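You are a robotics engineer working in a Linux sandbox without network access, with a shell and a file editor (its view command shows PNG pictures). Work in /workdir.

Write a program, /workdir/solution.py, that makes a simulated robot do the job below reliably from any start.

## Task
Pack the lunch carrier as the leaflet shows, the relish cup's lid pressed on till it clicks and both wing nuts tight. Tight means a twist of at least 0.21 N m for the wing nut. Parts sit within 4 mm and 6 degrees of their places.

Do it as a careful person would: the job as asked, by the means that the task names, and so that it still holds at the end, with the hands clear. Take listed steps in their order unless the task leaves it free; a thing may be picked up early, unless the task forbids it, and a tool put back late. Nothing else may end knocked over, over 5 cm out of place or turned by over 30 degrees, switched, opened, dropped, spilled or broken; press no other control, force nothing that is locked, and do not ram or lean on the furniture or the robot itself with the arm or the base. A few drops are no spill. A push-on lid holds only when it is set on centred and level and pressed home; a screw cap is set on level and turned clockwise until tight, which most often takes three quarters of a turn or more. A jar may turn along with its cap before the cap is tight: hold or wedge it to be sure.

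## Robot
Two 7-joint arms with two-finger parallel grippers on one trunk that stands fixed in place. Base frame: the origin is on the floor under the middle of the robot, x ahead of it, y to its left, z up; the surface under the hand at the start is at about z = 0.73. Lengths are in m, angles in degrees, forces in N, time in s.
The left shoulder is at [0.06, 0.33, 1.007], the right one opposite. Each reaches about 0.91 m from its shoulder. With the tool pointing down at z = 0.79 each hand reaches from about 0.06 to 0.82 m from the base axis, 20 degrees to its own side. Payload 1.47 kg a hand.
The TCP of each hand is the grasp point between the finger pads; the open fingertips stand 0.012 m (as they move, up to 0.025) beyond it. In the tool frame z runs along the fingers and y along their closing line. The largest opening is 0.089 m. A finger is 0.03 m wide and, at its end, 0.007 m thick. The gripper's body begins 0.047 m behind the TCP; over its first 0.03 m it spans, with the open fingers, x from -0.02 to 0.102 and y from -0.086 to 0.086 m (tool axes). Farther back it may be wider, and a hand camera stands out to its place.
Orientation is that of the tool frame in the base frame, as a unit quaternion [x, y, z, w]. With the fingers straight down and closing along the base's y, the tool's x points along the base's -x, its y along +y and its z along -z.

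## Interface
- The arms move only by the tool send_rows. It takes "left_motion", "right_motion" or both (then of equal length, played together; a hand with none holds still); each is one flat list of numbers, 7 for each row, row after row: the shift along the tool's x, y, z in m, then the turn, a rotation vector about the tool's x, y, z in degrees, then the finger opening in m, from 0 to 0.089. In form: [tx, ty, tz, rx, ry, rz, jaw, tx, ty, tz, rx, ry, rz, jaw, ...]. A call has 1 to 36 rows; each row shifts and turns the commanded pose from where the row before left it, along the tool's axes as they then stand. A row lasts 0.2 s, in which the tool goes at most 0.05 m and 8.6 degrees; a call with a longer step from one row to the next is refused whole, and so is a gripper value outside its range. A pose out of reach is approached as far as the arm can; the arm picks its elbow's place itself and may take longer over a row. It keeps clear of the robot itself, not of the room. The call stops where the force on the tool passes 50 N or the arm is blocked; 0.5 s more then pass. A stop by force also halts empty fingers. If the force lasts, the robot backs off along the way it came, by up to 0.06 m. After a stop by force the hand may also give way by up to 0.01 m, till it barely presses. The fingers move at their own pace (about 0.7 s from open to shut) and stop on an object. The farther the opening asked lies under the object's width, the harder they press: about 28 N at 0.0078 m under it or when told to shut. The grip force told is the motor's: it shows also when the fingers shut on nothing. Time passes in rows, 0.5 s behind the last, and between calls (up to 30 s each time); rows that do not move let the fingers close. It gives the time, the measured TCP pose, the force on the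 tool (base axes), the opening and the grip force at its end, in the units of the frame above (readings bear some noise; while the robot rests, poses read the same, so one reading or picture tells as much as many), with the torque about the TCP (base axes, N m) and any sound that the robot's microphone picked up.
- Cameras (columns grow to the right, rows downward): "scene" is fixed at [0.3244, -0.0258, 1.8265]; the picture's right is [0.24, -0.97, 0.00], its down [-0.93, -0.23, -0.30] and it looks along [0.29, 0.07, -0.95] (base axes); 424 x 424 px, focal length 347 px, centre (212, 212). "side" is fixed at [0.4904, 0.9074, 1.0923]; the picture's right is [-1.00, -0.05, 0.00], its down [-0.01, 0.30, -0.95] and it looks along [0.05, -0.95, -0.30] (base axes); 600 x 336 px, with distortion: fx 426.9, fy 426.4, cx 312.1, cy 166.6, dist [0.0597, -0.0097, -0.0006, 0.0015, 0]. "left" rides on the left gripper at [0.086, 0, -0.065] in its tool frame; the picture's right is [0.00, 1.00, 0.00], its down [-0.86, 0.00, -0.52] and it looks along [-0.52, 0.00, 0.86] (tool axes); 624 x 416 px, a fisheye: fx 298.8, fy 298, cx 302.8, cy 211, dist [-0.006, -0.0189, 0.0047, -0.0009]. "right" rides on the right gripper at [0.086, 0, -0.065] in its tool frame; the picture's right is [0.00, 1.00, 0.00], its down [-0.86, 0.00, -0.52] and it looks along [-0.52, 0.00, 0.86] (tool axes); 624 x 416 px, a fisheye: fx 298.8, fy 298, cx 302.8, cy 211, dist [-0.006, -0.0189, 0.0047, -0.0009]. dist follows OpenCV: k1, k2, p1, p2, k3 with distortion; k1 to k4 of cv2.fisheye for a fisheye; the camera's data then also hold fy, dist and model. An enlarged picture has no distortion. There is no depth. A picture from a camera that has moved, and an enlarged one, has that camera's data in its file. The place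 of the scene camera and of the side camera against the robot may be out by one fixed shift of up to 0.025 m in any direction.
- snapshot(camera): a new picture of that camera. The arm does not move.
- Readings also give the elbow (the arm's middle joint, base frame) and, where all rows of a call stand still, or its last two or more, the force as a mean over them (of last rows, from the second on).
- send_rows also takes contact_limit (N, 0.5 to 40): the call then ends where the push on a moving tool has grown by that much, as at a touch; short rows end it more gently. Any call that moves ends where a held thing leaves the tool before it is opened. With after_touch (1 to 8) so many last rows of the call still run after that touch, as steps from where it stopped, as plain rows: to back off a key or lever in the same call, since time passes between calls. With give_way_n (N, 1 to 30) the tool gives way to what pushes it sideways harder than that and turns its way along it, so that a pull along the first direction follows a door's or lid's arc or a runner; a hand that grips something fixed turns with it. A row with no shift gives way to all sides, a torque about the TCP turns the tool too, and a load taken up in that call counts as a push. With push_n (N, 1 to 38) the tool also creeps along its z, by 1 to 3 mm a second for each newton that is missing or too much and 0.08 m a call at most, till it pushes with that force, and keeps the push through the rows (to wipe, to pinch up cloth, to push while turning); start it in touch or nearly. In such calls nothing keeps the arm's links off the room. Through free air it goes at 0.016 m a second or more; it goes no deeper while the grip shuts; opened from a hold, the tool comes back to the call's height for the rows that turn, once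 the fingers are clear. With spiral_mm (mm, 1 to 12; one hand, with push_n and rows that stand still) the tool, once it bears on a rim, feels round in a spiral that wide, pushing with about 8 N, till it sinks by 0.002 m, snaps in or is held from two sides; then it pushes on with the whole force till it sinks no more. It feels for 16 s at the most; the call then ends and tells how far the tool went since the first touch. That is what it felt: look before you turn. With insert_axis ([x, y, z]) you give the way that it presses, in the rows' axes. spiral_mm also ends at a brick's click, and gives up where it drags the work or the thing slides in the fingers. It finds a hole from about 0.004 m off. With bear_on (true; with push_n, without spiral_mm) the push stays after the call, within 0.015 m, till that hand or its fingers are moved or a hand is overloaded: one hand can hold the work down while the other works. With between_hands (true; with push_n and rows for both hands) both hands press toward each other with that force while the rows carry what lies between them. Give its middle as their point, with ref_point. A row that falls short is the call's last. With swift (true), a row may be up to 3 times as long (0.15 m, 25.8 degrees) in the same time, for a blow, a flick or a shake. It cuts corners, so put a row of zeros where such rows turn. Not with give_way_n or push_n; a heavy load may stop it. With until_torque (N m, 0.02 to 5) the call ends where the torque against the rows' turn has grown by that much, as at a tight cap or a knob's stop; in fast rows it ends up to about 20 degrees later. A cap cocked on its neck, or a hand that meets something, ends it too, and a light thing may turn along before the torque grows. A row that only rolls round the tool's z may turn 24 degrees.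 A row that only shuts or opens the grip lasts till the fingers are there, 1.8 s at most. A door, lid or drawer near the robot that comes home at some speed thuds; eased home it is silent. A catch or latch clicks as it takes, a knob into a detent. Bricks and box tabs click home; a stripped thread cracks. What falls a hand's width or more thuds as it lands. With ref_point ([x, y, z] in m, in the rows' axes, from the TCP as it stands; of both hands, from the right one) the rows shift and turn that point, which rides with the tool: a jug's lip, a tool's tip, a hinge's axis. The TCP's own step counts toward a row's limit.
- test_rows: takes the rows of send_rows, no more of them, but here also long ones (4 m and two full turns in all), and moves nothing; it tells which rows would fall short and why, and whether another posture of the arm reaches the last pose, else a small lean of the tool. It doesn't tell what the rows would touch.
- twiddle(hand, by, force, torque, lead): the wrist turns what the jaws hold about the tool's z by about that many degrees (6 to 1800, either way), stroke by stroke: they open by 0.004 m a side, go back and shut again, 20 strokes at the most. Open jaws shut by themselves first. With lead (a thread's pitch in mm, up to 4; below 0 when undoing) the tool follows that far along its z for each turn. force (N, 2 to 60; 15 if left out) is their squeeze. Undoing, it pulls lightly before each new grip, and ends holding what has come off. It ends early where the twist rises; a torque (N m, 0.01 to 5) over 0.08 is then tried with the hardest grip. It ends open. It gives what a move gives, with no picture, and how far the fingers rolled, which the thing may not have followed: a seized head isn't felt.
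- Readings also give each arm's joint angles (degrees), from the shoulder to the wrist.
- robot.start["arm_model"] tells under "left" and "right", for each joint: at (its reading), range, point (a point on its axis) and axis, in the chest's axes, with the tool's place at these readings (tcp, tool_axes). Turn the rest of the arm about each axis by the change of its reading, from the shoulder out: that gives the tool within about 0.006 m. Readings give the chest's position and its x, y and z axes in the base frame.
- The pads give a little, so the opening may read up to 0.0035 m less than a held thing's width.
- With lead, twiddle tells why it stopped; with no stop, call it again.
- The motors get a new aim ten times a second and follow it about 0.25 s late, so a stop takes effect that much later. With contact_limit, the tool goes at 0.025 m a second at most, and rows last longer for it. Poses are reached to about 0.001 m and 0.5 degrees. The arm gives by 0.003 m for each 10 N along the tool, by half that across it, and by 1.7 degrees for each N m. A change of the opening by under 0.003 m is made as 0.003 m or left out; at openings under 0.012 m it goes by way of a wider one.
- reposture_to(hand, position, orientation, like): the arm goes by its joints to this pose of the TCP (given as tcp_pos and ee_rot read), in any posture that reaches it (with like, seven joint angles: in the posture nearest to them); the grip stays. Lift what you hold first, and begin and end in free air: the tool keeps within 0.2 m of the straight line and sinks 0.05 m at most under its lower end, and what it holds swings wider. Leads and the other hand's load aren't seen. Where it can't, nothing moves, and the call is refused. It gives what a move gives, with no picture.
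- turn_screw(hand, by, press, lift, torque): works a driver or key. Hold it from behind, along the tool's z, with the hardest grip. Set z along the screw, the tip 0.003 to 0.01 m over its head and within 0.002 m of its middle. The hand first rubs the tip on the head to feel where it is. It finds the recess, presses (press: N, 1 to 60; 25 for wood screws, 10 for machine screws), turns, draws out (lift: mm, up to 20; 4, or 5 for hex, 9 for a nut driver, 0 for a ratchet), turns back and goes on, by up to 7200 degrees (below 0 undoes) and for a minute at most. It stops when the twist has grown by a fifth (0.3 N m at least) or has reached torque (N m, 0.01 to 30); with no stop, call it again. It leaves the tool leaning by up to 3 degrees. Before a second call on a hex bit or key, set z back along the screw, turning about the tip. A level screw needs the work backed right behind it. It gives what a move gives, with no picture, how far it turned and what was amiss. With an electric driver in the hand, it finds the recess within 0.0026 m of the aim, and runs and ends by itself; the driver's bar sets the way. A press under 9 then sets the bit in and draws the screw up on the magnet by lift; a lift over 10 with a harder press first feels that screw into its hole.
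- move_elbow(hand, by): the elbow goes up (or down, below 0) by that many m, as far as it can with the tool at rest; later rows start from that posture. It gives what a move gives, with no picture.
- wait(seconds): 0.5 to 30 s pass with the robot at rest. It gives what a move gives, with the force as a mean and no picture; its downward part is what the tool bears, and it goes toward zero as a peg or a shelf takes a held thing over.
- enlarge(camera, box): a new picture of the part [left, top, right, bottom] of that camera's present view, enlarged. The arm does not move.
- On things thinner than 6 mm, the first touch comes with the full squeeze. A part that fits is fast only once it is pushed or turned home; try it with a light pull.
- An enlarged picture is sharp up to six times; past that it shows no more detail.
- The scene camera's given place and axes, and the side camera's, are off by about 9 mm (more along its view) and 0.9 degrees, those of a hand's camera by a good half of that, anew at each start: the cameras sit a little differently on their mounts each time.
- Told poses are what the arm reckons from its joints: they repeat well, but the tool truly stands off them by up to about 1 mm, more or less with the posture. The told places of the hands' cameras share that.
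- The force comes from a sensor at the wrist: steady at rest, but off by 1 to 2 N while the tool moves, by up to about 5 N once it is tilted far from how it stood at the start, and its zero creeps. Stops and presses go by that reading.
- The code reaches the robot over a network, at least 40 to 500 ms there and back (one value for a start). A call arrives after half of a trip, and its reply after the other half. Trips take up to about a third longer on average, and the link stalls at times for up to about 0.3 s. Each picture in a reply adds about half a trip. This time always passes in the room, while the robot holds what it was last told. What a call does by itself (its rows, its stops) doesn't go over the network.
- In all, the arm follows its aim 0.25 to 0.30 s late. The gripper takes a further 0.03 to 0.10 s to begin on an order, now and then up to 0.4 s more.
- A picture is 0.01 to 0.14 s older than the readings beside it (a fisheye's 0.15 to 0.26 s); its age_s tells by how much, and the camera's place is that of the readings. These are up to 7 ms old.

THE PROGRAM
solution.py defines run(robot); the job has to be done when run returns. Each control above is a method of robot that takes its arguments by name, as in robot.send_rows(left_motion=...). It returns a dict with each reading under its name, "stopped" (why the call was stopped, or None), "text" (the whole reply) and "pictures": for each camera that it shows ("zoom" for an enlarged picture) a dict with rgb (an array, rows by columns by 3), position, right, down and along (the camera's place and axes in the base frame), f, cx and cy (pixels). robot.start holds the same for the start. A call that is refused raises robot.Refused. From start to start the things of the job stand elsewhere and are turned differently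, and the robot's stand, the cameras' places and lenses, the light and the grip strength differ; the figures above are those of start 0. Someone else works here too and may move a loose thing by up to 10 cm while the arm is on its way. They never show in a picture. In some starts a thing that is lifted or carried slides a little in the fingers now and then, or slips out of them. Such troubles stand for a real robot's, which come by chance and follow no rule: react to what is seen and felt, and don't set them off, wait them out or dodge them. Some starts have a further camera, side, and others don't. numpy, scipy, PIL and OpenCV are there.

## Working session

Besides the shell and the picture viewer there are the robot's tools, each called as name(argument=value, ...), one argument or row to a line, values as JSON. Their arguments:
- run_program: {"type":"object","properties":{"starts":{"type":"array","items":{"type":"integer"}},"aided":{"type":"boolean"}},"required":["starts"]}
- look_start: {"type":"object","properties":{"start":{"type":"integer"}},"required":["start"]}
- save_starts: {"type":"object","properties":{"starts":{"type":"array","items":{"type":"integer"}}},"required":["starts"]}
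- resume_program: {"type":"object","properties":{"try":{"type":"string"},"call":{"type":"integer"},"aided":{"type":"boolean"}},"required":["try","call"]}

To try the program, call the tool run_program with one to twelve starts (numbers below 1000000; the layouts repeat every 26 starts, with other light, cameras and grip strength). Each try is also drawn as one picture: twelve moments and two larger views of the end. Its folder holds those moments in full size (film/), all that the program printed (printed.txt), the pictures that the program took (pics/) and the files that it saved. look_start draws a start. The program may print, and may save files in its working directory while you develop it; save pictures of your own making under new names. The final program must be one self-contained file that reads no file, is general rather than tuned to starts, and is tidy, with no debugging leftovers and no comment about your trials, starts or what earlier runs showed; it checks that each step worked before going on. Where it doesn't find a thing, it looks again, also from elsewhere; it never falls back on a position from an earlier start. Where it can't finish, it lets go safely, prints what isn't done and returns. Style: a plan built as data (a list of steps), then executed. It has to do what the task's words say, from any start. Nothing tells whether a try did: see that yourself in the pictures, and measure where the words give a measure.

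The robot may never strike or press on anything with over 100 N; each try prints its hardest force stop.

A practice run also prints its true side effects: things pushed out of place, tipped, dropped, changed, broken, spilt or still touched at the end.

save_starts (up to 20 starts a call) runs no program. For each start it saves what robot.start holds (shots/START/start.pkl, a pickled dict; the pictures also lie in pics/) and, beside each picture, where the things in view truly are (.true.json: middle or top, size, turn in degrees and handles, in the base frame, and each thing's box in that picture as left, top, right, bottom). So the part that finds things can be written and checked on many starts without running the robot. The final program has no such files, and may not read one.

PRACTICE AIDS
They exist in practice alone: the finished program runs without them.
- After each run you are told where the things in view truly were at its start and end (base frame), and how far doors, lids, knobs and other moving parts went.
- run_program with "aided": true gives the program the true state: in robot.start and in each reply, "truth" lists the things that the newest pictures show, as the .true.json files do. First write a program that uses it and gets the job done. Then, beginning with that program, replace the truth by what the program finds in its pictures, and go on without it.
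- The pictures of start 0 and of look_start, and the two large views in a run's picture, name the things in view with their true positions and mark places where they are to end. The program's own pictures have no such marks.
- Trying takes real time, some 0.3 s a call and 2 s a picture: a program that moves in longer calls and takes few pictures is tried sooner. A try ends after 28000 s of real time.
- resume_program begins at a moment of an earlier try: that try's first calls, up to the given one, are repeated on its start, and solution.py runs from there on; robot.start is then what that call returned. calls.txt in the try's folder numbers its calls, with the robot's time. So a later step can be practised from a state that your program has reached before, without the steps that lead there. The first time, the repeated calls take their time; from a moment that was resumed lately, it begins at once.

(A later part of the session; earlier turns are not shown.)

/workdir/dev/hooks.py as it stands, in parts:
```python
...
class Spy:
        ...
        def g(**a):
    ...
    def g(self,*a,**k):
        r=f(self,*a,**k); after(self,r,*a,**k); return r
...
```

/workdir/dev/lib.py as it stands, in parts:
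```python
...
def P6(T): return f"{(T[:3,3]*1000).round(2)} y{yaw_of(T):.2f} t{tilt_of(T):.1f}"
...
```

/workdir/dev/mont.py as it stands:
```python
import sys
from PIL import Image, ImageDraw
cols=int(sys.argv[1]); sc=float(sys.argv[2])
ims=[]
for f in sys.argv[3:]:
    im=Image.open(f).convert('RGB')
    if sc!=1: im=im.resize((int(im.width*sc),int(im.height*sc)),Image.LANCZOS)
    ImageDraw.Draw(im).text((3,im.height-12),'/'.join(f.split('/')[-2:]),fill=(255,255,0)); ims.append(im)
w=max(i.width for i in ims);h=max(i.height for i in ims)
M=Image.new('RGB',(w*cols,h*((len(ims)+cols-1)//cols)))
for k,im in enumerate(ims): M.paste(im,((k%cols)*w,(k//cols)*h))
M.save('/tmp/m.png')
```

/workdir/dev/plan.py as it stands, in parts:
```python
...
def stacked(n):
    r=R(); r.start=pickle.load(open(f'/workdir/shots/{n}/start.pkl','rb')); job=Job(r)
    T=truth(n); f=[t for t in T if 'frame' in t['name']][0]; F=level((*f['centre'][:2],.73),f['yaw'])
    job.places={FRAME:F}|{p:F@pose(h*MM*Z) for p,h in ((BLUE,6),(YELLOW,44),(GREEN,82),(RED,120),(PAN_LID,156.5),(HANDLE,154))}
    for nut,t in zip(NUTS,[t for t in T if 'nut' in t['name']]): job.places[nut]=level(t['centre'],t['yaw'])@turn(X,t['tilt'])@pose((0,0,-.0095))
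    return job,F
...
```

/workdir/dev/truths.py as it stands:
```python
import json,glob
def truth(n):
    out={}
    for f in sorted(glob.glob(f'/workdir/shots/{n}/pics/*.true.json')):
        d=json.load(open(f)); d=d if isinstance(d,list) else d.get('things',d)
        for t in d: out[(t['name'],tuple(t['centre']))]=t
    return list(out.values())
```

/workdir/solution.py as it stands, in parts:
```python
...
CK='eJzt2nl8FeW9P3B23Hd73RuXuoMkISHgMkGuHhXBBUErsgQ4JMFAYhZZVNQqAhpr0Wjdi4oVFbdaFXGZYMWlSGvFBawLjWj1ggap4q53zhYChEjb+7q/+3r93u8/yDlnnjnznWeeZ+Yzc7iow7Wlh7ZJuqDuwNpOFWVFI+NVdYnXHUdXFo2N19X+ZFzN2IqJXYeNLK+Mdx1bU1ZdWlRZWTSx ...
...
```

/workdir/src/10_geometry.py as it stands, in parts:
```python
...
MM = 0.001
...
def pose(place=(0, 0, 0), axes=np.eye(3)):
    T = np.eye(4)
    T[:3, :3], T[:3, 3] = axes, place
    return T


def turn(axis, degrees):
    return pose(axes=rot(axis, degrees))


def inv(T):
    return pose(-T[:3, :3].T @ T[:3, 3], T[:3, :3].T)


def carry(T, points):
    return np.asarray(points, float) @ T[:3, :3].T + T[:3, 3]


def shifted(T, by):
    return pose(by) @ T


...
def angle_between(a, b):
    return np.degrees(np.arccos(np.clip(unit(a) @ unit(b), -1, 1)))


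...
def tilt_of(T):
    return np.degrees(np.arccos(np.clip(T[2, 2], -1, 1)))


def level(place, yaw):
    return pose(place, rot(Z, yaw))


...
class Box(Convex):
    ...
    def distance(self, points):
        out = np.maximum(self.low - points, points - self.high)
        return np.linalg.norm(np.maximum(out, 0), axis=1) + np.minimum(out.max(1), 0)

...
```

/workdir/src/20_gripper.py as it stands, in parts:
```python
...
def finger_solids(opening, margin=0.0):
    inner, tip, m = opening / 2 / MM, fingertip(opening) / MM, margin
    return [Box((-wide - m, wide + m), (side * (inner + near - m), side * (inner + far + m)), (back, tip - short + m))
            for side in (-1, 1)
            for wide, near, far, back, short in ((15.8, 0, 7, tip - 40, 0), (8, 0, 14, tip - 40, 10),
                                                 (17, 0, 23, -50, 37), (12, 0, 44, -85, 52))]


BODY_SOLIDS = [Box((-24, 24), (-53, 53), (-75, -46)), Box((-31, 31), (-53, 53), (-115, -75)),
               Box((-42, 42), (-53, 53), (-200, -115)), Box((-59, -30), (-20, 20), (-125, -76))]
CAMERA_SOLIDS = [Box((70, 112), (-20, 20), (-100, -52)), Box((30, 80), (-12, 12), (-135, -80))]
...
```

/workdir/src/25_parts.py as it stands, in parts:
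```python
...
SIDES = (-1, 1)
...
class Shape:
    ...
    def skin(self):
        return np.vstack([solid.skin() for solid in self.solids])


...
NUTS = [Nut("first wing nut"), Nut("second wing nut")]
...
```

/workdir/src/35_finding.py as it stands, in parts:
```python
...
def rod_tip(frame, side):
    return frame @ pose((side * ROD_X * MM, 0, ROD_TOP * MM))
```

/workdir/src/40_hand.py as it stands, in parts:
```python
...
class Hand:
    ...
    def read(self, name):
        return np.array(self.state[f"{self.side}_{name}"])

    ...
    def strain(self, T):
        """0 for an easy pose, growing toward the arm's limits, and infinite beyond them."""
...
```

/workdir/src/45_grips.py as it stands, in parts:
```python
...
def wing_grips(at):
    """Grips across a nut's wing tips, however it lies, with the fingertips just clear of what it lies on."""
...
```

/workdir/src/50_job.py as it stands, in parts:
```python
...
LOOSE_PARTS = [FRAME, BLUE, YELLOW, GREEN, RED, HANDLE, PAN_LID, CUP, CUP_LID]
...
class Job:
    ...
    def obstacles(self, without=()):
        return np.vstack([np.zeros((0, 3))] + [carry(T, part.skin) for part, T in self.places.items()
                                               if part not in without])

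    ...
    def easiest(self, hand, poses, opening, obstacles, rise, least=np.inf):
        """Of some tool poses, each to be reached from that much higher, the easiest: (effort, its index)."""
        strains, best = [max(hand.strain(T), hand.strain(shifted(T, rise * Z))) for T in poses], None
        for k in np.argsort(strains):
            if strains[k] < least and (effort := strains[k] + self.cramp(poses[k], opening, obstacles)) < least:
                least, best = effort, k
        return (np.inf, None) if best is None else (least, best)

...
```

```bash
cd /workdir && cat dev/hooks.py dev/x8.py dev/plan.py dev/plan2.py dev/lib.py dev/vs.py; cat runs/027_start6/printed.txt | tail -80
```

```text
import pickle, time as _time
np.set_printoptions(suppress=True,precision=1,linewidth=220)
LOG=[]; CALLS=[]; LAST={'clock':0,'truth':[]}
def P6(T): return f"{T[:3,3]*1000} y{yaw_of(T):.1f} t{tilt_of(T):.1f}"
def V6(T): return untwist(T)*[1e3,1e3,1e3,57.3,57.3,57.3]
class Spy:
    def __init__(s,r): s.r=r; s.start=r.start; s.Refused=r.Refused; s.n=0
    def __getattr__(s,k):
        f=getattr(s.r,k)
        def g(**a):
            r=f(**a); s.n+=1; LAST['n']=s.n
            if 'clock' in r: LAST['clock']=r['clock']
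            if k not in('enlarge','snapshot','test_rows'):
                side='left' if 'left_motion' in a or a.get('hand')=='left' else 'right' if 'right_motion' in a or a.get('hand')=='right' else LAST.get('side','left'); LAST['side']=side
                CALLS.append(f"{s.n} {r['clock']:.1f} {k} {side[0]} rows{len(a.get(side+'_motion',[]))//7} { {x:y for x,y in a.items() if 'motion' not in x} } "+' '.join(f"{x[0:3]}={r[side+'_'+x]}" for x in('tcp_pos','ee_rot','force','wrist_torque','opening','grasp_force','joint angles'))+f" {r['stopped'] or ''}")
            if r.get('truth'): LAST['truth']=r['truth']
            snd=[l for l in r.get('text','').split('\n') if any(w in l.lower() for w in('sound','click','thud','heard','crack'))]
            if snd: say('SOUND',[x[:200] for x in snd],[k for k in r if 'sound' in k])
            if r.get('stopped'): say('stop:',r['stopped'][:110]) if 'as much as was asked' not in r['stopped'] else 0
            return r
        return g
def say(*a): print(f"[{LAST.get('n',0)} {LAST['clock']:.0f}s]",*a)
_view=Hand.view
def _v(self,picture):
    v=_view(self,picture); v.rec=dict(n=LAST.get('n',0),side=self.side,picture=picture,mount=self.mount,opening=v.opening,fits={},truth=LAST['truth'],hold=self.hold); LOG.append(v.rec); return v
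Hand.view=_v
_match=match
def match(shape,T,views):
    q=_match(shape,T,views)
    for v in views:
        if hasattr(v,'rec') and q>=v.rec['fits'].get(shape.name,(-1,))[0]-(1 if len(views)>1 else 0): v.rec['fits'][shape.name]=(q,T,v.project(carry(T,seen_outline(shape,T,v)[:,:3])))
    return q
def dump():
    open('log.txt','w').write('\n'.join(CALLS))
    for r in LOG:
        im=r['picture']['rgb'].copy(); y=14
        for name,(q,T,px) in r['fits'].items():
            if q>.3:
                for u,v in px: cv2.circle(im,(int(round(u)),int(round(v))),1,(0,255,255),-1)
            cv2.putText(im,f"{name} {q:.2f}",(3,y+14),0,.5,(255,255,0)); y+=14
        cv2.putText(im,f"#{r['n']} {r['side']}",(3,14),0,.5,(255,255,0))
        cv2.imwrite(f"v{r['n']:04d}.jpg",im[...,::-1])
        r['picture']=dict(r['picture'],rgb=cv2.imencode('.jpg',r['picture']['rgb'],[cv2.IMWRITE_JPEG_QUALITY,97,cv2.IMWRITE_JPEG_SAMPLING_FACTOR,cv2.IMWRITE_JPEG_SAMPLING_FACTOR_444])[1])
    pickle.dump(LOG,open('views.pkl','wb'))
def st(h,tag=''):
    say(tag,h.side[0],P6(h.pose),'lag',V6(inv(h.aim)@h.told)[:3],'F',h.read('force'),'M',np.array2string(h.read('wrist_torque'),precision=2),'jaw',round(float(h.read('opening'))*1000,1),h.read('grasp_force'))

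def trace(cls,name,after):
    f=getattr(cls,name)
    def g(self,*a,**k):
        r=f(self,*a,**k); after(self,r,*a,**k); return r
    setattr(cls,name,g)
def tr(name):
    c=[t for t in LAST['truth'] if all(w in t['name'] for w in name.split())]
    return [(np.round(np.array(t['centre'])*1000,1).tolist(),t.get('yaw'),t.get('tilt')) for t in c]
trace(Job,'check_hold',lambda j,r,h: say('hold vs plan',V6(h.grip.at@h.hold),f"q{LOG[-1]['fits'].get(h.load.name,[0])[0]:.2f}",'jaw',round(float(h.read('opening'))*1000,1),h.read('grasp_force')))
trace(Job,'choose',lambda j,r,part,*a: say('==',part.name,r[0].side,'grip',P6(r[1].at),'at',P6(j.places[part])))
trace(Job,'fit_frame',lambda j,r,S: say('frame',P6(j.places[FRAME]),'miss %.2f'%(frame_from(j.places[FRAME],S)[1]*1000)))
trace(Job,'sight',lambda j,r,h,part,reach: say('sight',part.name,P6(r),f"q{LOG[-1]['fits'].get(part.name,[0])[0]:.2f}"))
trace(Hand,'line_up',lambda h,r,goal,tol: say('lined',(h.pose-goal)[:3,3]*1000,'asked',(r-goal)[:3,3]*1000))
trace(Hand,'feel',lambda h,r,*a,**k: say('feel',r,'load' if h.load else 'tool',P6(h.pose@h.hold if h.load else h.pose),'F',h.read('force')))
import base64,zlib
def checkpoint(job,tag):
    names={p:p.name for p in LOOSE_PARTS+NUTS}
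    d=dict(places={names[p]:T for p,T in job.places.items()},packed=[names[p] for p in job.packed],out=[h.side for h in job.out],snug=[names[p] for p in job.snug],fastened=[names[p] for p in job.fastened],
           hands=[{k:v for k,v in vars(h).items() if k in('state','bias','mount','jaw','aim','hold')}|dict(load=h.load and h.load.name,grip=getattr(h,'grip',None) and vars(h.grip)) for h in job.hands],
           start={k:v for k,v in job.robot.start.items() if k not in('pictures','truth')},
           pics={s:dict(job.robot.start['pictures'][s]) for s in('left','right')},n=LAST['n'])
    for h in d['hands']: h['state']={k:v for k,v in h['state'].items() if k not in('pictures','truth')}
    for s in d['pics']: d['pics'][s]['rgb']=d['pics'][s]['rgb']*0
    open(f"ck_{LAST['n']}.txt",'w').write("CK='"+base64.b64encode(zlib.compress(pickle.dumps(d))).decode()+"'\n"); say('checkpoint',tag,LAST['n'])
def restore(robot):
    d=pickle.loads(zlib.decompress(base64.b64decode(CK))); parts={p.name:p for p in LOOSE_PARTS+NUTS}
    robot=Spy(robot); robot.start=dict(d['start'],pictures=d['pics']); robot.n=LAST['n']=d['n']; job=Job(robot)
    job.places={parts[n]:T for n,T in d['places'].items()}; job.packed=[parts[n] for n in d['packed']]
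    for h,v in zip(job.hands,d['hands']):
        vars(h).update(v); h.load=parts.get(v['load']); h.grip=v['grip'] and Grip(**({'shut':0.02,'cost':0}|{k:x for k,x in v['grip'].items() if k!='width'}))
        if h.side in d.get('out',[d.get('busy')]): job.out.append(h)
    job.snug=[parts[n] for n in d.get('snug',[])]; job.fastened=[parts[n] for n in d.get('fastened',[])]
    return job
trace(Hand,'bear_on',lambda h,r,*a,**k: st(h,'bearing'))
trace(Hand,'roll_by',lambda h,r,deg,step,**k: st(h,f'rolled {deg:.0f} {r}') if step<15 else 0)
trace(Job,'sight_rod',lambda j,r,h,side,reach: say('rod',r[2]*1000,'was',rod_tip(j.places[FRAME],side)[:3,3]*1000,f"q{LOG[-1]['fits'].get('rod',[0])[0]:.2f}"))


def run(robot):
    job=restore(robot)
    try:
        for step in PLAN:
            if not step.done(job) and step.part is not CUP_LID:
                say('####',step.text); step.action(job,step.part,*step.details); checkpoint(job,step.text); say(tr('nut'),tr('frame'))
    except Trouble as e: say('TROUBLE',e)
    finally: dump()
exec(open('/workdir/dev/lib.py').read()); exec(open('/workdir/dev/truths.py').read())
class R: pass
def info(h,T):
    L,f,_=h.arm(T[:3,3],T[:3,2]); a=T[:3,2]
    return f"{h.side[0]} L{L*1000:.0f} b{angle_between(f,a):.0f} sw{angle_between(np.cross(f,a),np.cross(f,-Z)):.0f} r{h.roll(T):.0f} lean{angle_between(a,-Z):.0f} az{np.degrees(np.arctan2(a[1],a[0])):.0f} camz{T[2,0]:.1f} s{h.strain(T):.1f}"
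def stacked(n):
    r=R(); r.start=pickle.load(open(f'/workdir/shots/{n}/start.pkl','rb')); job=Job(r)
    T=truth(n); f=[t for t in T if 'frame' in t['name']][0]; F=level((*f['centre'][:2],.73),f['yaw'])
    job.places={FRAME:F}|{p:F@pose(h*MM*Z) for p,h in ((BLUE,6),(YELLOW,44),(GREEN,82),(RED,120),(PAN_LID,156.5),(HANDLE,154))}
    for nut,t in zip(NUTS,[t for t in T if 'nut' in t['name']]): job.places[nut]=level(t['centre'],t['yaw'])@turn(X,t['tilt'])@pose((0,0,-.0095))
    return job,F
if __name__=='__main__':
  rng=np.random.default_rng(int(sys.argv[1]))
  for n in range(26):
    job,F=stacked(n); t1=time.time(); out=f"{n:2d}"
    for nut,s in zip(NUTS,SIDES): job.places[nut]=level(rod_tip(F,s)[:3,3]-.0105*Z,rng.uniform(0,180))
    for nut in NUTS:
        try:
            a,A,b,T=job.pair_for(nut); ap=np.linalg.norm(a.bones(A)[:,None]-b.bones(T),axis=2).min()
            out+=f" | s{a.strain(A):.1f} {info(b,T)} c{job.cramp(T,0,job.obstacles([PAN_LID]),-T[:3,2]):.1f} ap{ap*1000:.0f} rm{min(hands_apart(A@turn(Z,x),T) for x in(0,35,70))*1000:.0f}"
        except Trouble as e: out+=' | NONE'
    print(out,round(time.time()-t1))
__name__='x'; exec(open('/workdir/dev/plan.py').read())
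roll=float(sys.argv[1])
for n in range(26):
    job,F=stacked(n); t0=time.time(); free=list(SIDES); out=f"{n:2d}"
    for nut in NUTS:
        if tilt_of(job.places[nut])>45: job.places[nut]=job.places[nut]@turn(Z,roll)
    for nut in NUTS:
        goals=[level(rod_tip(F,s)[:3,3]-.0046*Z,y) for s in free for y in range(0,360,15)]
        try: h,g=job.choose(nut,wing_grips,goals,.03)
        except Trouble as e: out+=' NONE'; job.places[nut]=goals[0]; free.pop(0); continue
        at=job.places.pop(nut); c,k=job.easiest(h,[G@g.at for G in goals],g.opening,job.obstacles(),.03)
        out+=f" | g{g.cost:.1f} s{h.strain(at@g.at):.1f} put c{c:.1f} {info(h,goals[k]@g.at)}"; job.places[nut]=goals[k]; free.pop(k//24)
    print(out,round(time.time()-t0))
import glob,pickle,sys,time
from PIL import Image, ImageDraw
for f in sorted(glob.glob('/workdir/src/*.py')): exec(compile(open(f).read(),f,'exec'))
np.set_printoptions(suppress=True,linewidth=200,precision=2)
def draw(view,P,col=(0,255,255),im=None):
    if im is None: im=view.rgb.copy()
    for u,v in view.project(P[:,:3]):
        if abs(u)<1e4 and abs(v)<1e4: cv2.circle(im,(int(round(u)),int(round(v))),1,col,-1)
    return im
def sheet(ims,cols,sc=1,labels=None,out='/tmp/m.png'):
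    ims=[Image.fromarray(i) for i in ims]
    if sc!=1: ims=[i.resize((int(i.width*sc),int(i.height*sc)),Image.LANCZOS) for i in ims]
    w=max(i.width for i in ims);h=max(i.height for i in ims)
    M=Image.new('RGB',(w*cols,h*((len(ims)+cols-1)//cols)))
    for k,im in enumerate(ims):
        if labels: ImageDraw.Draw(im).text((3,3),str(labels[k]),fill=(255,255,0))
        M.paste(im,((k%cols)*w,(k//cols)*h))
    M.save(out)
def load(run):
    out={}
    for r in pickle.load(open(f'/workdir/runs/{run}/views.pkl','rb')):
        p=dict(r['picture'],rgb=cv2.imdecode(r['picture']['rgb'],1)); v=View(p,r['mount'],r['opening']); v.rec=r; out[r['n']]=v
    return out
def P6(T): return f"{(T[:3,3]*1000).round(2)} y{yaw_of(T):.2f} t{tilt_of(T):.1f}"
def V6(T): return untwist(T)*[1e3,1e3,1e3,57.3,57.3,57.3]
import sys,glob,subprocess
run=sys.argv[1]; lo,hi=int(sys.argv[2]),int(sys.argv[3]); cols=sys.argv[4] if len(sys.argv)>4 else '4'; sc=sys.argv[5] if len(sys.argv)>5 else '0.75'
fs=[f for f in sorted(glob.glob(f'/workdir/runs/{run}/v[0-9]*.jpg')) if lo<=int(f[-8:-4])<=hi]
print([f[-8:-4] for f in fs]); subprocess.run(['python','/workdir/dev/mont.py',cols,sc]+fs)
[661 1019s] hold vs plan [ 0.1  2.3 -0.5 -0.2 -0.5 -0.5] q0.83 jaw 32.0 23.2
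[666 1026s] lined [ 0.2 -0.  -0.2] asked [0.3 0.  0.1]
[667 1028s] feel False load [581.8  84.  925.5] y-172.7 t0.3 F [ 0.1  0.6 -0.3]
[671 1032s] sight second wing nut [581.8  83.9 924.5] y-172.3 t0.7 q0.76
[671 1032s] checkpoint set the second wing nut on the other rod 671
[671 1032s] [([601.0, -62.0, 929.0], 171.0, 0), ([581.0, 84.0, 935.0], 7.0, 0)] [([591.0, 11.0, 830.0], -82.0, 0)]
[671 1032s] #### spin the second wing nut down
[678 1047s] sight second wing nut [582.3  84.3 924.6] y-173.0 t0.8 q0.82
[680 1050s] lined [-0.5 -0.4  1.6] asked [0. 0. 0.]
[681 1051s] feel True tool [582.   83.9 960.2] y7.2 t179.5 F [-0.2 -0.1  0. ]
[683 1057s] rolled 172 True l [581.5  84.3 959.7] y-164.8 t179.8 lag [ 0.8  0.2 -0.5] F [-0.4  0.6 -0.1] M [-0.03 -0.01  0.02] jaw 3.9 24.0
[689 1064s] sight second wing nut [581.7  84.4 924.2] y15.4 t0.3 q0.84
[693 1070s] lined [-0.5  0.1  0. ] asked [ 0.6  0.4 -1.4]
[694 1072s] feel True tool [581.6  84.6 958.5] y15.3 t179.8 F [-0.2  0.1  0.2]
[696 1078s] rolled 180 True l [580.8  84.5 958.3] y-164.3 t179.8 lag [ 1.6  0.1 -1. ] F [-0.3 -0.7  0. ] M [0.   0.01 0.04] jaw 3.9 23.9
[702 1085s] sight second wing nut [581.8  84.3 923.6] y-164.2 t0.3 q0.85
[708 1093s] lined [-0.4 -0.3  0.3] asked [ 0.4  0.  -0.9]
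[709 1095s] feel True tool [581.9  83.9 958.8] y15.7 t179.6 F [-0.1 -0.1 -0.2]
[711 1100s] rolled 180 True l [581.7  84.  958. ] y-163.9 t179.8 lag [ 0.6 -0.1 -0.8] F [ 0.1  0.1 -0.1] M [-0.01  0.02  0.02] jaw 3.9 23.8
[717 1108s] sight second wing nut [581.8  84.5 923. ] y16.4 t0.4 q0.87
[720 1112s] lined [-0.5 -0.   1.6] asked [0. 0. 0.]
[721 1114s] feel True tool [580.9  84.7 958.6] y16.5 t179.5 F [0.1 0.1 0.2]
[723 1120s] rolled 180 True l [581.3  84.7 958.2] y-163.4 t179.6 lag [ 0.5  0.3 -0.7] F [ 0.3 -0.1 -0.5] M [-0.02 -0.02  0.06] jaw 3.9 24.1
[728 1127s] sight second wing nut [581.2  84.3 922.5] y-163.2 t0.5 q0.85
[732 1132s] lined [0.6 0.2 0.3] asked [ 0.6  0.2 -0.8]
[733 1134s] feel True tool [581.2  84.6 957.3] y16.6 t179.9 F [-0.1 -0.1  0.1]
[735 1140s] rolled 180 True l [580.7  84.2 956.9] y-163.2 t179.9 lag [ 1.2  0.  -0.6] F [-0.4  0.1  0.5] M [-0.01 -0.01  0.03] jaw 3.9 23.8
[741 1148s] sight second wing nut [581.   84.4 922. ] y17.0 t0.6 q0.84
[748 1157s] lined [ 0.1 -0.3  0. ] asked [ 1.  -0.2 -1.1]
[749 1159s] feel True tool [581.2  84.3 956.3] y17.1 t179.8 F [-0.2  0.2  0.2]
[751 1165s] rolled 180 True l [580.7  84.3 955.8] y-162.7 t179.9 lag [ 1.2  0.5 -0.4] F [-0.2  0.5 -0.1] M [-0.02  0.02  0.03] jaw 3.9 24.4
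[757 1172s] sight second wing nut [581.2  84.5 921.4] y-162.6 t0.5 q0.83
[762 1179s] lined [-0.3  0.4  0.5] asked [ 0.4  0.3 -0.7]
[763 1181s] feel True tool [581.2  84.7 956.3] y17.8 t179.7 F [0.  0.  0.1]
[765 1186s] rolled 180 True l [580.5  84.8 955.7] y-162.4 t179.9 lag [ 1.1  0.4 -0.4] F [-0.2 -0.4  0. ] M [0.   0.   0.01] jaw 3.9 23.3
[770 1193s] sight second wing nut [580.7  84.9 921. ] y17.7 t0.9 q0.85
[780 1206s] lined [-0.2 -0.4 -0.1] asked [ 0.6 -0.1 -1.5]
[781 1208s] feel True tool [580.4  84.5 954.7] y18.0 t179.9 F [ 0.1  0.3 -0.5]
[783 1214s] rolled 180 True l [580.2  84.6 954.4] y-162.4 t179.9 lag [ 1.1  0.2 -0.4] F [ 0.6  0.  -0.2] M [-0.01 -0.01  0.03] jaw 3.9 24.4
[788 1220s] sight second wing nut [580.9  84.8 920.8] y-162.4 t0.6 q0.84
[793 1227s] lined [-0.3  0.3  0.4] asked [ 0.5 -0.5 -0.8]
[794 1228s] feel True tool [580.9  85.1 955.7] y17.3 t179.8 F [ 0.1  0.3 -0.4]
[796 1234s] rolled 180 True l [580.4  84.6 955.2] y-162.3 t179.9 lag [ 0.9  0.6 -0.6] F [-2.5  1.6  0.4] M [-0.03 -0.03  0.05] jaw 3.9 23.8
[802 1242s] sight second wing nut [580.9  85.  920. ] y17.6 t0.8 q0.82
[810 1252s] lined [0.1 0.  0.5] asked [ 0.6 -0.7 -1. ]
[811 1254s] feel True tool [581.   85.3 954.3] y17.7 t179.8 F [-0.2  0.1 -0.4]
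[813 1260s] rolled 180 True l [581.3  85.6 953.9] y-162.5 t179.8 lag [-0.2  1.3 -0.3] F [-1.8  1.4 -0.6] M [-0.01 -0.05  0.02] jaw 3.9 24.1
[819 1267s] sight second wing nut [582.2  85.9 919.5] y-162.4 t0.5 q0.82
[823 1272s] lined [-0.3  0.2  0.3] asked [ 0.1 -0.6 -1. ]
[824 1274s] feel True tool [581.5  86.2 954.1] y17.6 t179.9 F [-0.1  0.1 -0.4]
[826 1280s] rolled 180 True l [581.7  86.  953.7] y-162.2 t179.6 lag [ 0.4  0.8 -0.5] F [ 0.  -0.1 -0.7] M [-0.03 -0.03  0.03] jaw 3.9 23.7
[832 1288s] sight second wing nut [581.9  86.1 918.8] y17.7 t0.9 q0.81
[838 1296s] lined [ 0.2 -0.2  0.7] asked [ 0.8 -0.5 -0.6]
[839 1298s] feel True tool [582.3  85.8 953.8] y18.0 t179.7 F [ 0.1  0.2 -0.4]
[841 1305s] stop: stopped in row 18 (left hand): the torque grew by the amount asked; the commanded pose is now the measured one
[841 1305s] rolled 180 False l [582.3  86.3 953.3] y-143.0 t179.8 lag [0. 0. 0.] F [ 0.1  0.1 -0.6] M [-0.01 -0.05 -0.03] jaw 3.9 24.4
[843 1308s] checkpoint spin the second wing nut down 843
[843 1308s] [([600.0, -60.0, 929.0], 171.0, 0), ([582.0, 87.0, 929.0], 37.0, 0)] [([591.0, 13.0, 830.0], -83.0, 0)]
[843 1308s] #### tighten the first wing nut
[850 1327s] sight first wing nut [600.8 -60.5 919.7] y171.1 t0.5 q0.82
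[853 1338s] feel True tool [618.7  53.6 918.8] y-12.9 t125.2 F [ 1.6  1.5 -1. ]
[855 1341s] feel False tool [617.5  52.7 915.1] y-12.9 t125.2 F [0.  0.9 0.5]
[860 1345s] bearing l [617.2  52.8 914.7] y-12.9 t125.0 lag [ 3.4  7.  -6.7] F [ 2.   1.4 13.4] M [-0.14 -0.03  0.08] jaw 0.0 21.3
[861 1345s] sight first wing nut [600.5 -60.3 919.4] y170.7 t0.3 q0.82
[866 1352s] lined [ 0.2 -0.3  0.2] asked [0.5 0.5 0.1]
[867 1354s] feel True tool [600.3 -60.8 953.8] y-9.6 t179.5 F [ 0.4  0.9 -0.9]
[869 1356s] rolled 5 True r [600.  -60.6 954. ] y-14.1 t179.9 lag [-0.8  1.   0.1] F [-1.9  1.7 -1.1] M [-0.11  0.08  0.1 ] jaw 3.9 24.2
[870 1357s] rolled 5 True r [600.  -60.6 954. ] y-19.3 t179.9 lag [-0.7  1.   0.1] F [-1.9  2.  -1. ] M [-0.12  0.09  0.11] jaw 3.9 23.9
[871 1358s] rolled 5 True r [600.  -60.6 954. ] y-24.3 t179.8 lag [-0.6  1.1  0.1] F [-2.1  2.3 -0.9] M [-0.11  0.11  0.1 ] jaw 3.9 25.1
[872 1360s] rolled 5 True r [600.  -60.7 954. ] y-29.2 t179.8 lag [-0.5  1.2  0.1] F [-1.9  1.7 -0.9] M [-0.12  0.09  0.12] jaw 3.9 23.3
[873 1361s] rolled 5 True r [600.1 -60.7 954. ] y-34.2 t179.9 lag [-0.3  1.2  0.1] F [-2.2  2.4 -0.9] M [-0.13  0.09  0.11] jaw 3.9 24.2
[874 1362s] rolled 5 True r [600.1 -60.7 954. ] y-39.1 t179.8 lag [-0.2  1.2  0.1] F [-2.1  2.1 -0.9] M [-0.16  0.08  0.11] jaw 3.9 24.3
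[875 1363s] rolled 5 True r [600.2 -60.8 954. ] y-44.0 t179.9 lag [0.1 1.2 0.1] F [-2.2  2.2 -1. ] M [-0.12  0.11  0.13] jaw 3.9 24.5
[876 1364s] rolled 5 True r [600.2 -60.8 954. ] y-49.1 t179.9 lag [0.2 1.2 0.1] F [-2.2  2.3 -0.7] M [-0.17  0.06  0.12] jaw 3.9 23.3
[877 1365s] rolled 5 True r [600.2 -60.8 954. ] y-54.2 t179.9 lag [0.3 1.2 0.1] F [-1.8  2.2 -1.1] M [-0.14  0.08  0.13] jaw 3.9 23.8
[878 1366s] rolled 5 True r [600.2 -60.8 954. ] y-58.9 t179.8 lag [0.4 1.2 0.1] F [-1.7  2.2 -1. ] M [-0.15  0.08  0.11] jaw 3.9 24.4
[879 1367s] rolled 5 True r [600.2 -60.8 954. ] y-64.0 t179.8 lag [0.5 1.1 0.1] F [-1.6  2.3 -0.7] M [-0.12  0.11  0.12] jaw 3.9 24.0
[880 1368s] rolled 5 True r [600.2 -60.8 954. ] y-69.0 t179.9 lag [0.6 1.1 0.1] F [-1.7  2.2 -0.9] M [-0.15  0.09  0.17] jaw 3.9 24.1
[881 1369s] rolled 5 True r [600.1 -60.9 954. ] y-74.0 t180.0 lag [0.7 1.2 0.1] F [-1.5  2.2 -0.9] M [-0.16  0.11  0.14] jaw 3.9 24.4
[888 1382s] TROUBLE the first wing nut is no longer where it was
```

```bash
cd /workdir && grep -nE "^(85[3-9]|860|88[0-9]) " runs/027_start6/log.txt | cut -c1-420; grep -nE "rolled|sight first" runs/027_start6/printed.txt | sed -n 1,32p | cut -c1-220
```

```text
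408:853 1337.5 send_rows l rows16 {'contact_limit': 5} tcp=[0.6182, 0.0541, 0.9192] ee_=[0.882, -0.1, -0.054, 0.457] for=[1.6, 1.5, -1.0] wri=[-0.09, 0.01, 0.05] ope=0.0 gra=21.7 joi=[-0.9, 36.0, 13.6, 88.4, 50.8, 70.0, -27.0] 
409:854 1338.6 wait l rows0 {'seconds': 0.5} tcp=[0.6181, 0.054, 0.9193] ee_=[0.882, -0.1, -0.054, 0.457] for=[1.6, 1.4, -1.4] wri=[-0.1, -0.01, 0.08] ope=0.0 gra=21.3 joi=[-0.9, 36.0, 13.6, 88.4, 50.8, 69.9, -27.0] 
410:855 1340.8 send_rows l rows12 {'contact_limit': 3} tcp=[0.6169, 0.0532, 0.9155] ee_=[0.882, -0.1, -0.054, 0.457] for=[0.0, 0.9, 0.5] wri=[-0.1, 0.01, 0.08] ope=0.0 gra=21.4 joi=[-0.9, 36.2, 13.7, 88.7, 50.9, 69.6, -27.3] stopped in row 8 (left hand): the force on the tool changed by as much as was asked; the commanded pose now lies on the row's line, as far along as the tool got
411:856 1341.7 send_rows l rows1 {} tcp=[0.6169, 0.0532, 0.9154] ee_=[0.882, -0.102, -0.054, 0.457] for=[-1.2, 0.9, 3.0] wri=[-0.09, 0.01, 0.1] ope=0.0 gra=20.9 joi=[-0.9, 36.2, 13.7, 88.8, 50.9, 69.6, -27.5] 
412:857 1342.6 send_rows l rows1 {} tcp=[0.6168, 0.0533, 0.9153] ee_=[0.882, -0.102, -0.052, 0.458] for=[0.6, 1.2, 5.6] wri=[-0.1, 0.0, 0.08] ope=0.0 gra=20.4 joi=[-1.0, 36.1, 13.8, 89.0, 51.1, 69.4, -27.7] 
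413:858 1343.5 send_rows l rows1 {} tcp=[0.6167, 0.0533, 0.9153] ee_=[0.882, -0.102, -0.05, 0.458] for=[1.9, 0.4, 7.8] wri=[-0.12, -0.02, 0.07] ope=0.0 gra=21.1 joi=[-1.0, 36.0, 13.8, 89.2, 51.2, 69.2, -28.0] 
414:859 1344.4 send_rows l rows1 {} tcp=[0.6168, 0.0533, 0.9152] ee_=[0.881, -0.102, -0.05, 0.459] for=[-1.2, 2.5, 11.6] wri=[-0.08, 0.06, 0.05] ope=0.0 gra=20.9 joi=[-1.0, 36.1, 13.8, 89.1, 51.2, 69.2, -28.0] 
415:860 1345.2 send_rows l rows1 {} tcp=[0.6166, 0.0533, 0.9151] ee_=[0.881, -0.103, -0.048, 0.459] for=[2.0, 1.4, 13.4] wri=[-0.14, -0.03, 0.08] ope=0.0 gra=21.3 joi=[-1.1, 35.9, 13.9, 89.5, 51.4, 68.9, -28.4] 
434:880 1368.3 send_rows r rows2 {} tcp=[0.5996, -0.0609, 0.9537] ee_=[0.824, -0.567, -0.002, 0.0] for=[-1.7, 2.2, -0.9] wri=[-0.15, 0.09, 0.17] ope=0.0039 gra=24.1 joi=[18.0, 27.2, 11.0, 83.1, -5.1, 70.2, 98.7] 
435:881 1369.3 send_rows r rows2 {} tcp=[0.5995, -0.061, 0.9537] ee_=[0.798, -0.602, -0.001, 0.0] for=[-1.5, 2.2, -0.9] wri=[-0.16, 0.11, 0.14] ope=0.0039 gra=24.4 joi=[18.6, 27.2, 10.2, 83.1, -4.7, 70.2, 103.4] 
436:882 1370.5 send_rows r rows1 {} tcp=[0.5994, -0.061, 0.9539] ee_=[0.798, -0.603, -0.001, 0.0] for=[0.3, 1.0, -0.9] wri=[-0.16, 0.04, 0.02] ope=0.0161 gra=0.0 joi=[18.6, 27.1, 10.2, 83.1, -4.7, 70.2, 103.5] 
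437:883 1371.7 send_rows r rows3 {} tcp=[0.5988, -0.0621, 0.9741] ee_=[0.798, -0.603, -0.002, -0.005] for=[0.3, 0.9, -1.1] wri=[-0.14, 0.06, 0.02] ope=0.0161 gra=0.0 joi=[18.5, 26.0, 10.2, 81.6, -4.3, 72.4, 103.1] 
438:884 1375.0 send_rows l rows13 {} tcp=[0.6334, 0.1183, 0.9656] ee_=[0.881, -0.098, -0.056, 0.46] for=[-0.1, 0.0, -0.6] wri=[-0.08, 0.03, 0.04] ope=0.0 gra=21.5 joi=[-6.6, 34.9, 12.0, 82.5, 48.3, 80.1, -25.1] 
439:885 1379.5 send_rows l rows19 {} tcp=[0.4214, 0.4817, 1.0311] ee_=[0.981, 0.195, -0.003, 0.002] for=[0.2, -0.2, -0.7] wri=[0.03, 0.04, 0.04] ope=0.0 gra=21.3 joi=[-19.3, -16.4, -3.1, 123.2, -0.8, 73.7, 0.4] 
440:886 1380.4 send_rows l rows1 {} tcp=[0.4216, 0.4822, 1.0309] ee_=[0.981, 0.195, -0.004, 0.002] for=[0.2, 0.0, -0.8] wri=[-0.01, 0.06, 0.04] ope=0.0 gra=20.9 joi=[-19.3, -16.3, -3.2, 123.1, -0.8, 73.7, 0.4] 
441:887 1381.6 wait l rows0 {'seconds': 0.5} tcp=[0.4216, 0.4822, 1.0309] ee_=[0.981, 0.195, -0.004, 0.002] for=[0.3, 0.0, -0.7] wri=[-0.01, 0.07, 0.04] ope=0.0 gra=20.7 joi=[-19.3, -16.3, -3.2, 123.1, -0.8, 73.7, 0.4] 
3:[414 632s] sight first wing nut [ 654.9 -216.7  744.7] y-40.6 t90.1 q0.83
5:[418 636s] sight first wing nut [ 654.8 -216.5  745. ] y-40.5 t90.3 q0.82
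18:[447 686s] sight first wing nut [599.9 -60.3 925.8] y-157.2 t0.2 q0.78
22:[452 698s] sight first wing nut [600.3 -61.1 925.2] y-157.9 t0.2 q0.86
25:[462 714s] rolled 136 True r [600.  -61.4 960. ] y-113.9 t179.9 lag [ 1.  -0.6 -0.7] F [-2.2 -1.3  1. ] M [-0.04  0.02  0.03] jaw 3.9 23.8
26:[468 721s] sight first wing nut [600.4 -61.2 925. ] y65.9 t0.3 q0.84
29:[473 732s] rolled 179 True r [600.6 -61.5 959.8] y-113.7 t179.7 lag [ 0.2 -0.3 -0.2] F [0.2 0.6 0.3] M [-0.02  0.02  0.04] jaw 3.9 24.4
30:[479 739s] sight first wing nut [600.6 -61.1 924.5] y-113.7 t0.2 q0.84
33:[485 750s] rolled 180 True r [600.7 -61.5 959.1] y-114.2 t179.7 lag [ 0.3 -0.3 -0.1] F [-0.4  1.   0.4] M [-0.08  0.03  0.04] jaw 3.9 24.1
34:[491 758s] sight first wing nut [600.4 -61.7 924. ] y65.8 t0.1 q0.83
37:[499 772s] rolled 180 True r [600.2 -61.6 958.7] y-113.9 t179.8 lag [ 0.1 -0.3 -0.5] F [0.1 0.7 0.2] M [-0.07  0.02  0.02] jaw 3.9 23.7
38:[505 779s] sight first wing nut [600.7 -61.9 923.6] y-114.1 t0.2 q0.85
41:[513 793s] rolled 179 True r [600.7 -62.1 958.1] y-113.9 t179.6 lag [ 0.2 -0.8 -0.3] F [0.2 0.3 0. ] M [-0.06  0.    0.  ] jaw 3.9 24.3
42:[519 801s] sight first wing nut [600.8 -62.  923.2] y65.9 t0.2 q0.86
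45:[527 815s] rolled 179 True r [600.8 -62.2 957.8] y-113.4 t180.0 lag [ 0.4 -0.6 -0.5] F [-0.2  0.6 -0.1] M [-0.03  0.03  0.  ] jaw 3.9 23.8
46:[533 823s] sight first wing nut [600.8 -62.1 922.7] y-113.7 t0.3 q0.84
49:[541 837s] rolled 180 True r [600.6 -62.5 957.2] y-113.9 t179.9 lag [ 0.6 -0.5 -0.6] F [-0.3  0.6  0.1] M [-0.08  0.01  0.01] jaw 3.9 24.3
50:[547 844s] sight first wing nut [601.2 -61.8 922.3] y66.0 t0.3 q0.84
53:[554 857s] rolled 179 True r [601.2 -62.  956.8] y-113.2 t179.9 lag [ 0.3 -1.  -0.2] F [-0.8 -0.2  0. ] M [ 0.13 -0.06  0.02] jaw 3.9 24.0
54:[560 864s] sight first wing nut [601.1 -62.2 921.4] y-113.3 t0.3 q0.84
57:[570 881s] rolled 180 True r [601.  -62.5 956.2] y-113.8 t179.7 lag [ 0.8 -1.  -0.8] F [-0.8 -2.2  3.3] M [-0.08 -0.03  0.05] jaw 3.9 24.5
58:[576 889s] sight first wing nut [601.3 -62.2 921.1] y66.0 t0.3 q0.83
61:[584 904s] rolled 180 True r [601.4 -62.3 955.9] y-114.2 t179.7 lag [ 0.4 -0.8 -1. ] F [0.2 0.1 3. ] M [-0.08  0.04  0.04] jaw 3.9 23.4
62:[590 911s] sight first wing nut [601.3 -62.2 920.5] y-114.7 t0.4 q0.83
65:[601 929s] rolled 179 True r [600.9 -63.  954.9] y-113.8 t179.9 lag [ 1.2 -1.1 -0.4] F [-0.8 -2.   0.2] M [0.01 0.06 0.04] jaw 3.9 24.1
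66:[606 935s] sight first wing nut [601.2 -62.1 920.6] y65.9 t1.1 q0.83
69:[616 952s] rolled 179 True r [601.3 -62.9 954.7] y-114.2 t179.8 lag [ 1.  -1.9 -0.3] F [-1.2 -2.5  0. ] M [-0.1   0.02  0.05] jaw 3.9 24.0
70:[622 959s] sight first wing nut [601.7 -62.4 919.5] y-114.4 t0.4 q0.82
74:[629 970s] rolled 179 False r [602.2 -62.6 955.1] y-8.8 t179.8 lag [0. 0. 0.] F [-0.1  0.6  0.9] M [-0.09  0.04 -0.08] jaw 3.9 24.1
101:[683 1057s] rolled 172 True l [581.5  84.3 959.7] y-164.8 t179.8 lag [ 0.8  0.2 -0.5] F [-0.4  0.6 -0.1] M [-0.03 -0.01  0.02] jaw 3.9 24.0
105:[696 1078s] rolled 180 True l [580.8  84.5 958.3] y-164.3 t179.8 lag [ 1.6  0.1 -1. ] F [-0.3 -0.7  0. ] M [0.   0.01 0.04] jaw 3.9 23.9
109:[711 1100s] rolled 180 True l [581.7  84.  958. ] y-163.9 t179.8 lag [ 0.6 -0.1 -0.8] F [ 0.1  0.1 -0.1] M [-0.01  0.02  0.02] jaw 3.9 23.8
```

```bash
cd /workdir && python dev/vs.py 027_start6 840 890 3 0.8; ls runs/027_start6 | head -30; ls runs/027_start6/film
```

```text
['0850', '0861', '0888']
calls.txt
ck_447.txt
ck_631.txt
ck_671.txt
ck_843.txt
film
film.png
log.txt
pics
printed.txt
solution.py
v0407.jpg
v0408.jpg
v0409.jpg
v0414.jpg
v0418.jpg
v0425.jpg
v0432.jpg
v0436.jpg
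v0439.jpg
v0447.jpg
v0452.jpg
v0468.jpg
v0479.jpg
v0491.jpg
v0505.jpg
v0519.jpg
v0533.jpg
v0547.jpg
v0560.jpg
00_612s.png
01_645s.png
02_719s.png
03_758s.png
04_842s.png
05_887s.png
06_983s.png
07_1038s.png
08_1152s.png
09_1214s.png
10_1348s.png
11_1382s.png
```

View /tmp/m.png

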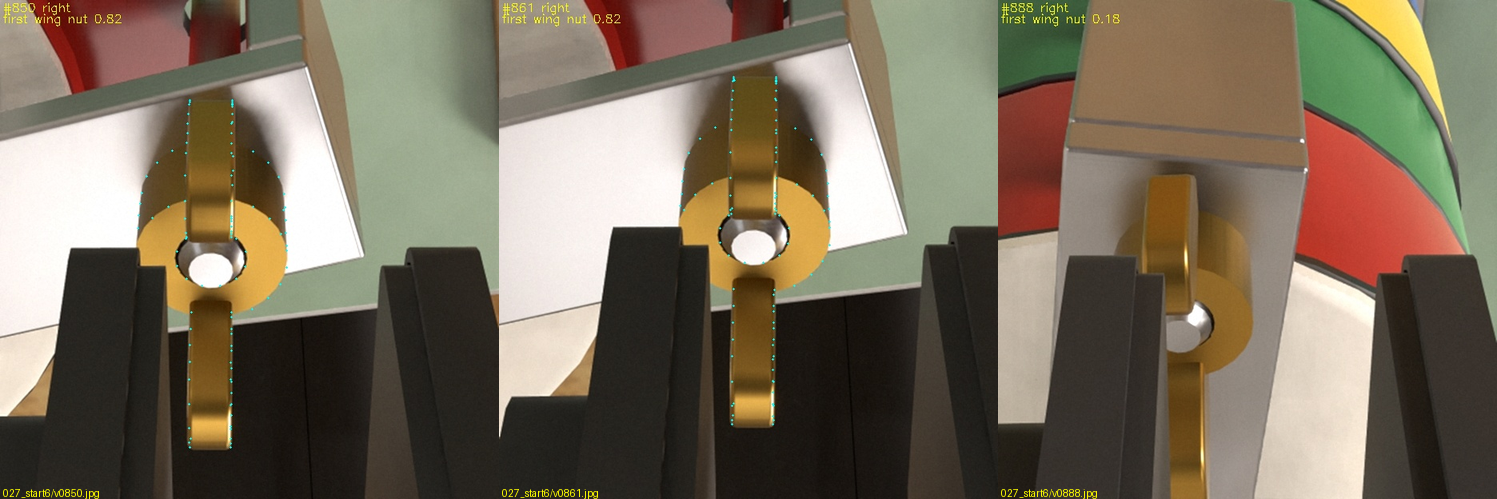

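```bash
cd /workdir && cat > dev/chk1.py <<'E'
exec(open('/workdir/dev/lib.py').read())
import base64,zlib
exec(open('/workdir/runs/027_start6/ck_843.txt').read())
d=pickle.loads(zlib.decompress(base64.b64decode(CK))); parts={p.name:p for p in LOOSE_PARTS+NUTS}
T=pose((.6172,.0528,.9147),Rotation.from_quat([0.881,-0.103,-0.048,0.459]).as_matrix())
for n,P in d['places'].items(): print(n,P6(P))
for up,back in ((0,0),(6,0),(8,0),(7,20),(7,40),(6,60)):
    A=shifted(T,up*MM*Z-back*MM*T[:3,2]); out=[]
    for n,P in d['places'].items():
        pts=np.vstack([s.skin(1*MM) if not isinstance(s,Plate) else s.skin() for s in parts[n].solids])
        p=carry(inv(A)@P,pts); r=min(s.distance(p).min() for s in finger_solids(0)+BODY_SOLIDS+CAMERA_SOLIDS)
        if r<.015: out.append(f'{n} {r*1000:.1f}')
    print(up,back,out)
E
python dev/chk1.py
```

```text
frame [591.18  10.64 730.37] y96.96 t0.0
blue pan [591.15  10.09 737.77] y-82.86 t0.2
yellow pan [590.87   9.95 774.81] y-82.84 t0.3
green pan [591.66  10.63 812.75] y96.85 t0.5
red pan [592.9    9.8  850.46] y-82.91 t0.6
relish cup [592.1    9.56 858.26] y119.74 t0.4
relish cup lid [593.06   9.69 873.3 ] y59.96 t0.1
pan lid [593.9    9.48 886.43] y-100.41 t0.4
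handle [591.9    9.64 883.72] y97.36 t0.7
first wing nut [602.2  -64.9  919.26] y171.54 t0.2
second wing nut [582.65  86.65 918.34] y-143.25 t0.4
0 0 ['red pan 6.7', 'relish cup lid 12.4', 'pan lid 4.9', 'handle 0.3', 'second wing nut 7.3']
6 0 ['red pan 11.5', 'pan lid 9.6', 'handle -1.5', 'second wing nut 10.0']
8 0 ['red pan 13.3', 'pan lid 11.2', 'handle -2.2', 'second wing nut 11.0']
7 20 ['handle 3.4', 'second wing nut 12.6']
7 40 ['handle 12.3', 'second wing nut 14.1']
6 60 ['second wing nut 13.9']
```

```bash
cd /workdir && cat > dev/plan3.py <<'E'
__name__='x'; exec(open('/workdir/dev/plan.py').read())
for n,roll in ((3,18),(9,18),(22,18),(18,-18)):
    job,F=stacked(n); print('L',n,P6(F))
    for nut in NUTS:
        if tilt_of(job.places[nut])>45: job.places[nut]=job.places[nut]@turn(Z,roll)
    for nut in NUTS:
        at=job.places[nut]; print(' ',P6(at),'axis',at[:3,2])
        goals=[level(rod_tip(F,s)[:3,3]-.0046*Z,y) for s in SIDES for y in range(0,360,15)]
        G=wing_grips(at); obs=job.obstacles([nut])
        for h in job.hands:
            a=[g for g in G if np.isfinite(h.strain(at@g.at))]
            b=[g for g in a if np.isfinite(job.easiest(h,[at@g.at],g.opening,obs,.03)[0])]
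            c=[g for g in b if np.isfinite(job.easiest(h,[x@g.at for x in goals],g.opening,obs,.03)[0])]
            print('   ',h.side,len(G),len(a),len(b),len(c))
        if G: print('    tool axis vs nut axis',sorted({round(angle_between(g.at[:3,2],-Z)) for g in G}))
E
python dev/plan3.py
```

```text
L 3 [535. -14. 730.] y108.00 t0.0
  [ 655.16 -366.57  745.  ] y-7.00 t90.0 axis [-0.12 -0.99  0.  ]
    left 34 0 0 0
    right 34 28 28 28
    tool axis vs nut axis [76, 83, 90, 97, 104]
  [ 788.32 -305.41  745.  ] y-172.00 t90.0 axis [-0.14  0.99  0.  ]
    left 34 0 0 0
    right 34 0 0 0
    tool axis vs nut axis [76, 83, 90, 97, 104]
L 9 [580.   9. 730.] y-75.00 t0.0
  [ 793.14 -354.26  745.  ] y-167.00 t90.0 axis [-0.22  0.97  0.  ]
    left 34 0 0 0
    right 34 0 0 0
    tool axis vs nut axis [76, 83, 90, 97, 104]
  [ 679.16 -299.57  745.  ] y-7.00 t90.0 axis [-0.12 -0.99  0.  ]
    left 34 0 0 0
    right 34 34 34 34
    tool axis vs nut axis [76, 83, 90, 97, 104]
L 22 [535.  11. 730.] y-66.00 t0.0
  [ 706.25 -331.07  745.  ] y-20.00 t90.0 axis [-0.34 -0.94  0.  ]
    left 34 0 0 0
    right 34 34 34 34
    tool axis vs nut axis [76, 83, 90, 97, 104]
  [ 780.5  -311.49  745.  ] y177.00 t90.0 axis [0.05 1.   0.  ]
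    left 34 0 0 0
    right 34 0 0 0
    tool axis vs nut axis [76, 83, 90, 97, 104]
L 18 [550.   6. 730.] y-155.00 t0.0
  [ 774.84 -259.57  745.  ] y7.00 t90.0 axis [ 0.12 -0.99  0.  ]
    left 34 0 0 0
    right 34 0 0 0
    tool axis vs nut axis [76, 83, 90, 97, 104]
  [ 738.46 -340.39  745.  ] y-152.00 t90.0 axis [-0.47  0.88  0.  ]
    left 34 0 0 0
    right 34 34 34 25
    tool axis vs nut axis [76, 83, 90, 97, 104]
```

```bash
cd /workdir && cat dev/truths.py; python - <<'E'
exec(open('/workdir/dev/truths.py').read())
import json
for t in truth(12): print({k:v for k,v in t.items() if k!='box'})
E
ls shots/12 shots/12/pics
```

```text
import json,glob
def truth(n):
    out={}
    for f in sorted(glob.glob(f'/workdir/shots/{n}/pics/*.true.json')):
        d=json.load(open(f)); d=d if isinstance(d,list) else d.get('things',d)
        for t in d: out[(t['name'],tuple(t['centre']))]=t
    return list(out.values())
{'name': 'carrier frame', 'centre': [0.546, -0.044, 0.83], 'size': [0.172, 0.12, 0.2], 'yaw': 8.0, 'tilt': 0, 'foot_top_z': [0.73, 0.93]}
{'name': 'blue lunch pan', 'centre': [0.49, -0.463, 0.759], 'size': [0.17, 0.112, 0.043], 'yaw': 57.0, 'tilt': 0, 'foot_top_z': [0.738, 0.781]}
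{'name': 'yellow lunch pan', 'centre': [0.56, 0.28, 0.759], 'size': [0.17, 0.112, 0.043], 'yaw': 0.0, 'tilt': 0, 'foot_top_z': [0.738, 0.781]}
{'name': 'green lunch pan', 'centre': [0.56, -0.29, 0.759], 'size': [0.17, 0.112, 0.043], 'yaw': 0.0, 'tilt': 0, 'foot_top_z': [0.738, 0.781]}
{'name': 'red lunch pan', 'centre': [0.56, 0.13, 0.759], 'size': [0.17, 0.112, 0.043], 'yaw': 0.0, 'tilt': 0, 'foot_top_z': [0.738, 0.781]}
{'name': 'relish cup', 'centre': [0.735, 0.17, 0.75], 'size': [0.046, 0.046, 0.024], 'yaw': -90.0, 'tilt': 0, 'foot_top_z': [0.738, 0.762]}
{'name': 'lunch pan lid', 'centre': [0.733, 0.285, 0.751], 'size': [0.112, 0.112, 0.027], 'yaw': -90.0, 'tilt': 0, 'foot_top_z': [0.738, 0.765]}
{'name': 'carrier handle', 'centre': [0.735, -0.31, 0.778], 'size': [0.172, 0.024, 0.079], 'yaw': -90.0, 'tilt': 0, 'foot_top_z': [0.738, 0.817]}
{'name': 'relish cup lid', 'centre': [0.735, 0.088, 0.744], 'size': [0.053, 0.053, 0.012], 'yaw': -90.0, 'tilt': 0, 'foot_top_z': [0.738, 0.75]}
{'name': 'wing nut', 'centre': [0.679, -0.436, 0.745], 'size': [0.032, 0.014, 0.019], 'yaw': 38.0, 'tilt': 90, 'foot_top_z': [0.738, 0.752]}
{'name': 'wing nut', 'centre': [0.784, -0.432, 0.745], 'size': [0.032, 0.014, 0.019], 'yaw': -98.0, 'tilt': 90, 'foot_top_z': [0.738, 0.752]}
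{'name': 'parts board', 'centre': [0.63, 0.205, 0.734], 'size': [0.31, 0.33, 0.008], 'yaw': -90.0, 'tilt': 0, 'foot_top_z': [0.73, 0.738]}
shots/12:
pics
start.pkl

shots/12/pics:
000_left.json
000_left.png
000_left.true.json
000_right.json
000_right.png
000_right.true.json
000_scene.json
000_scene.png
000_scene.true.json
000_side.json
000_side.png
000_side.true.json
```

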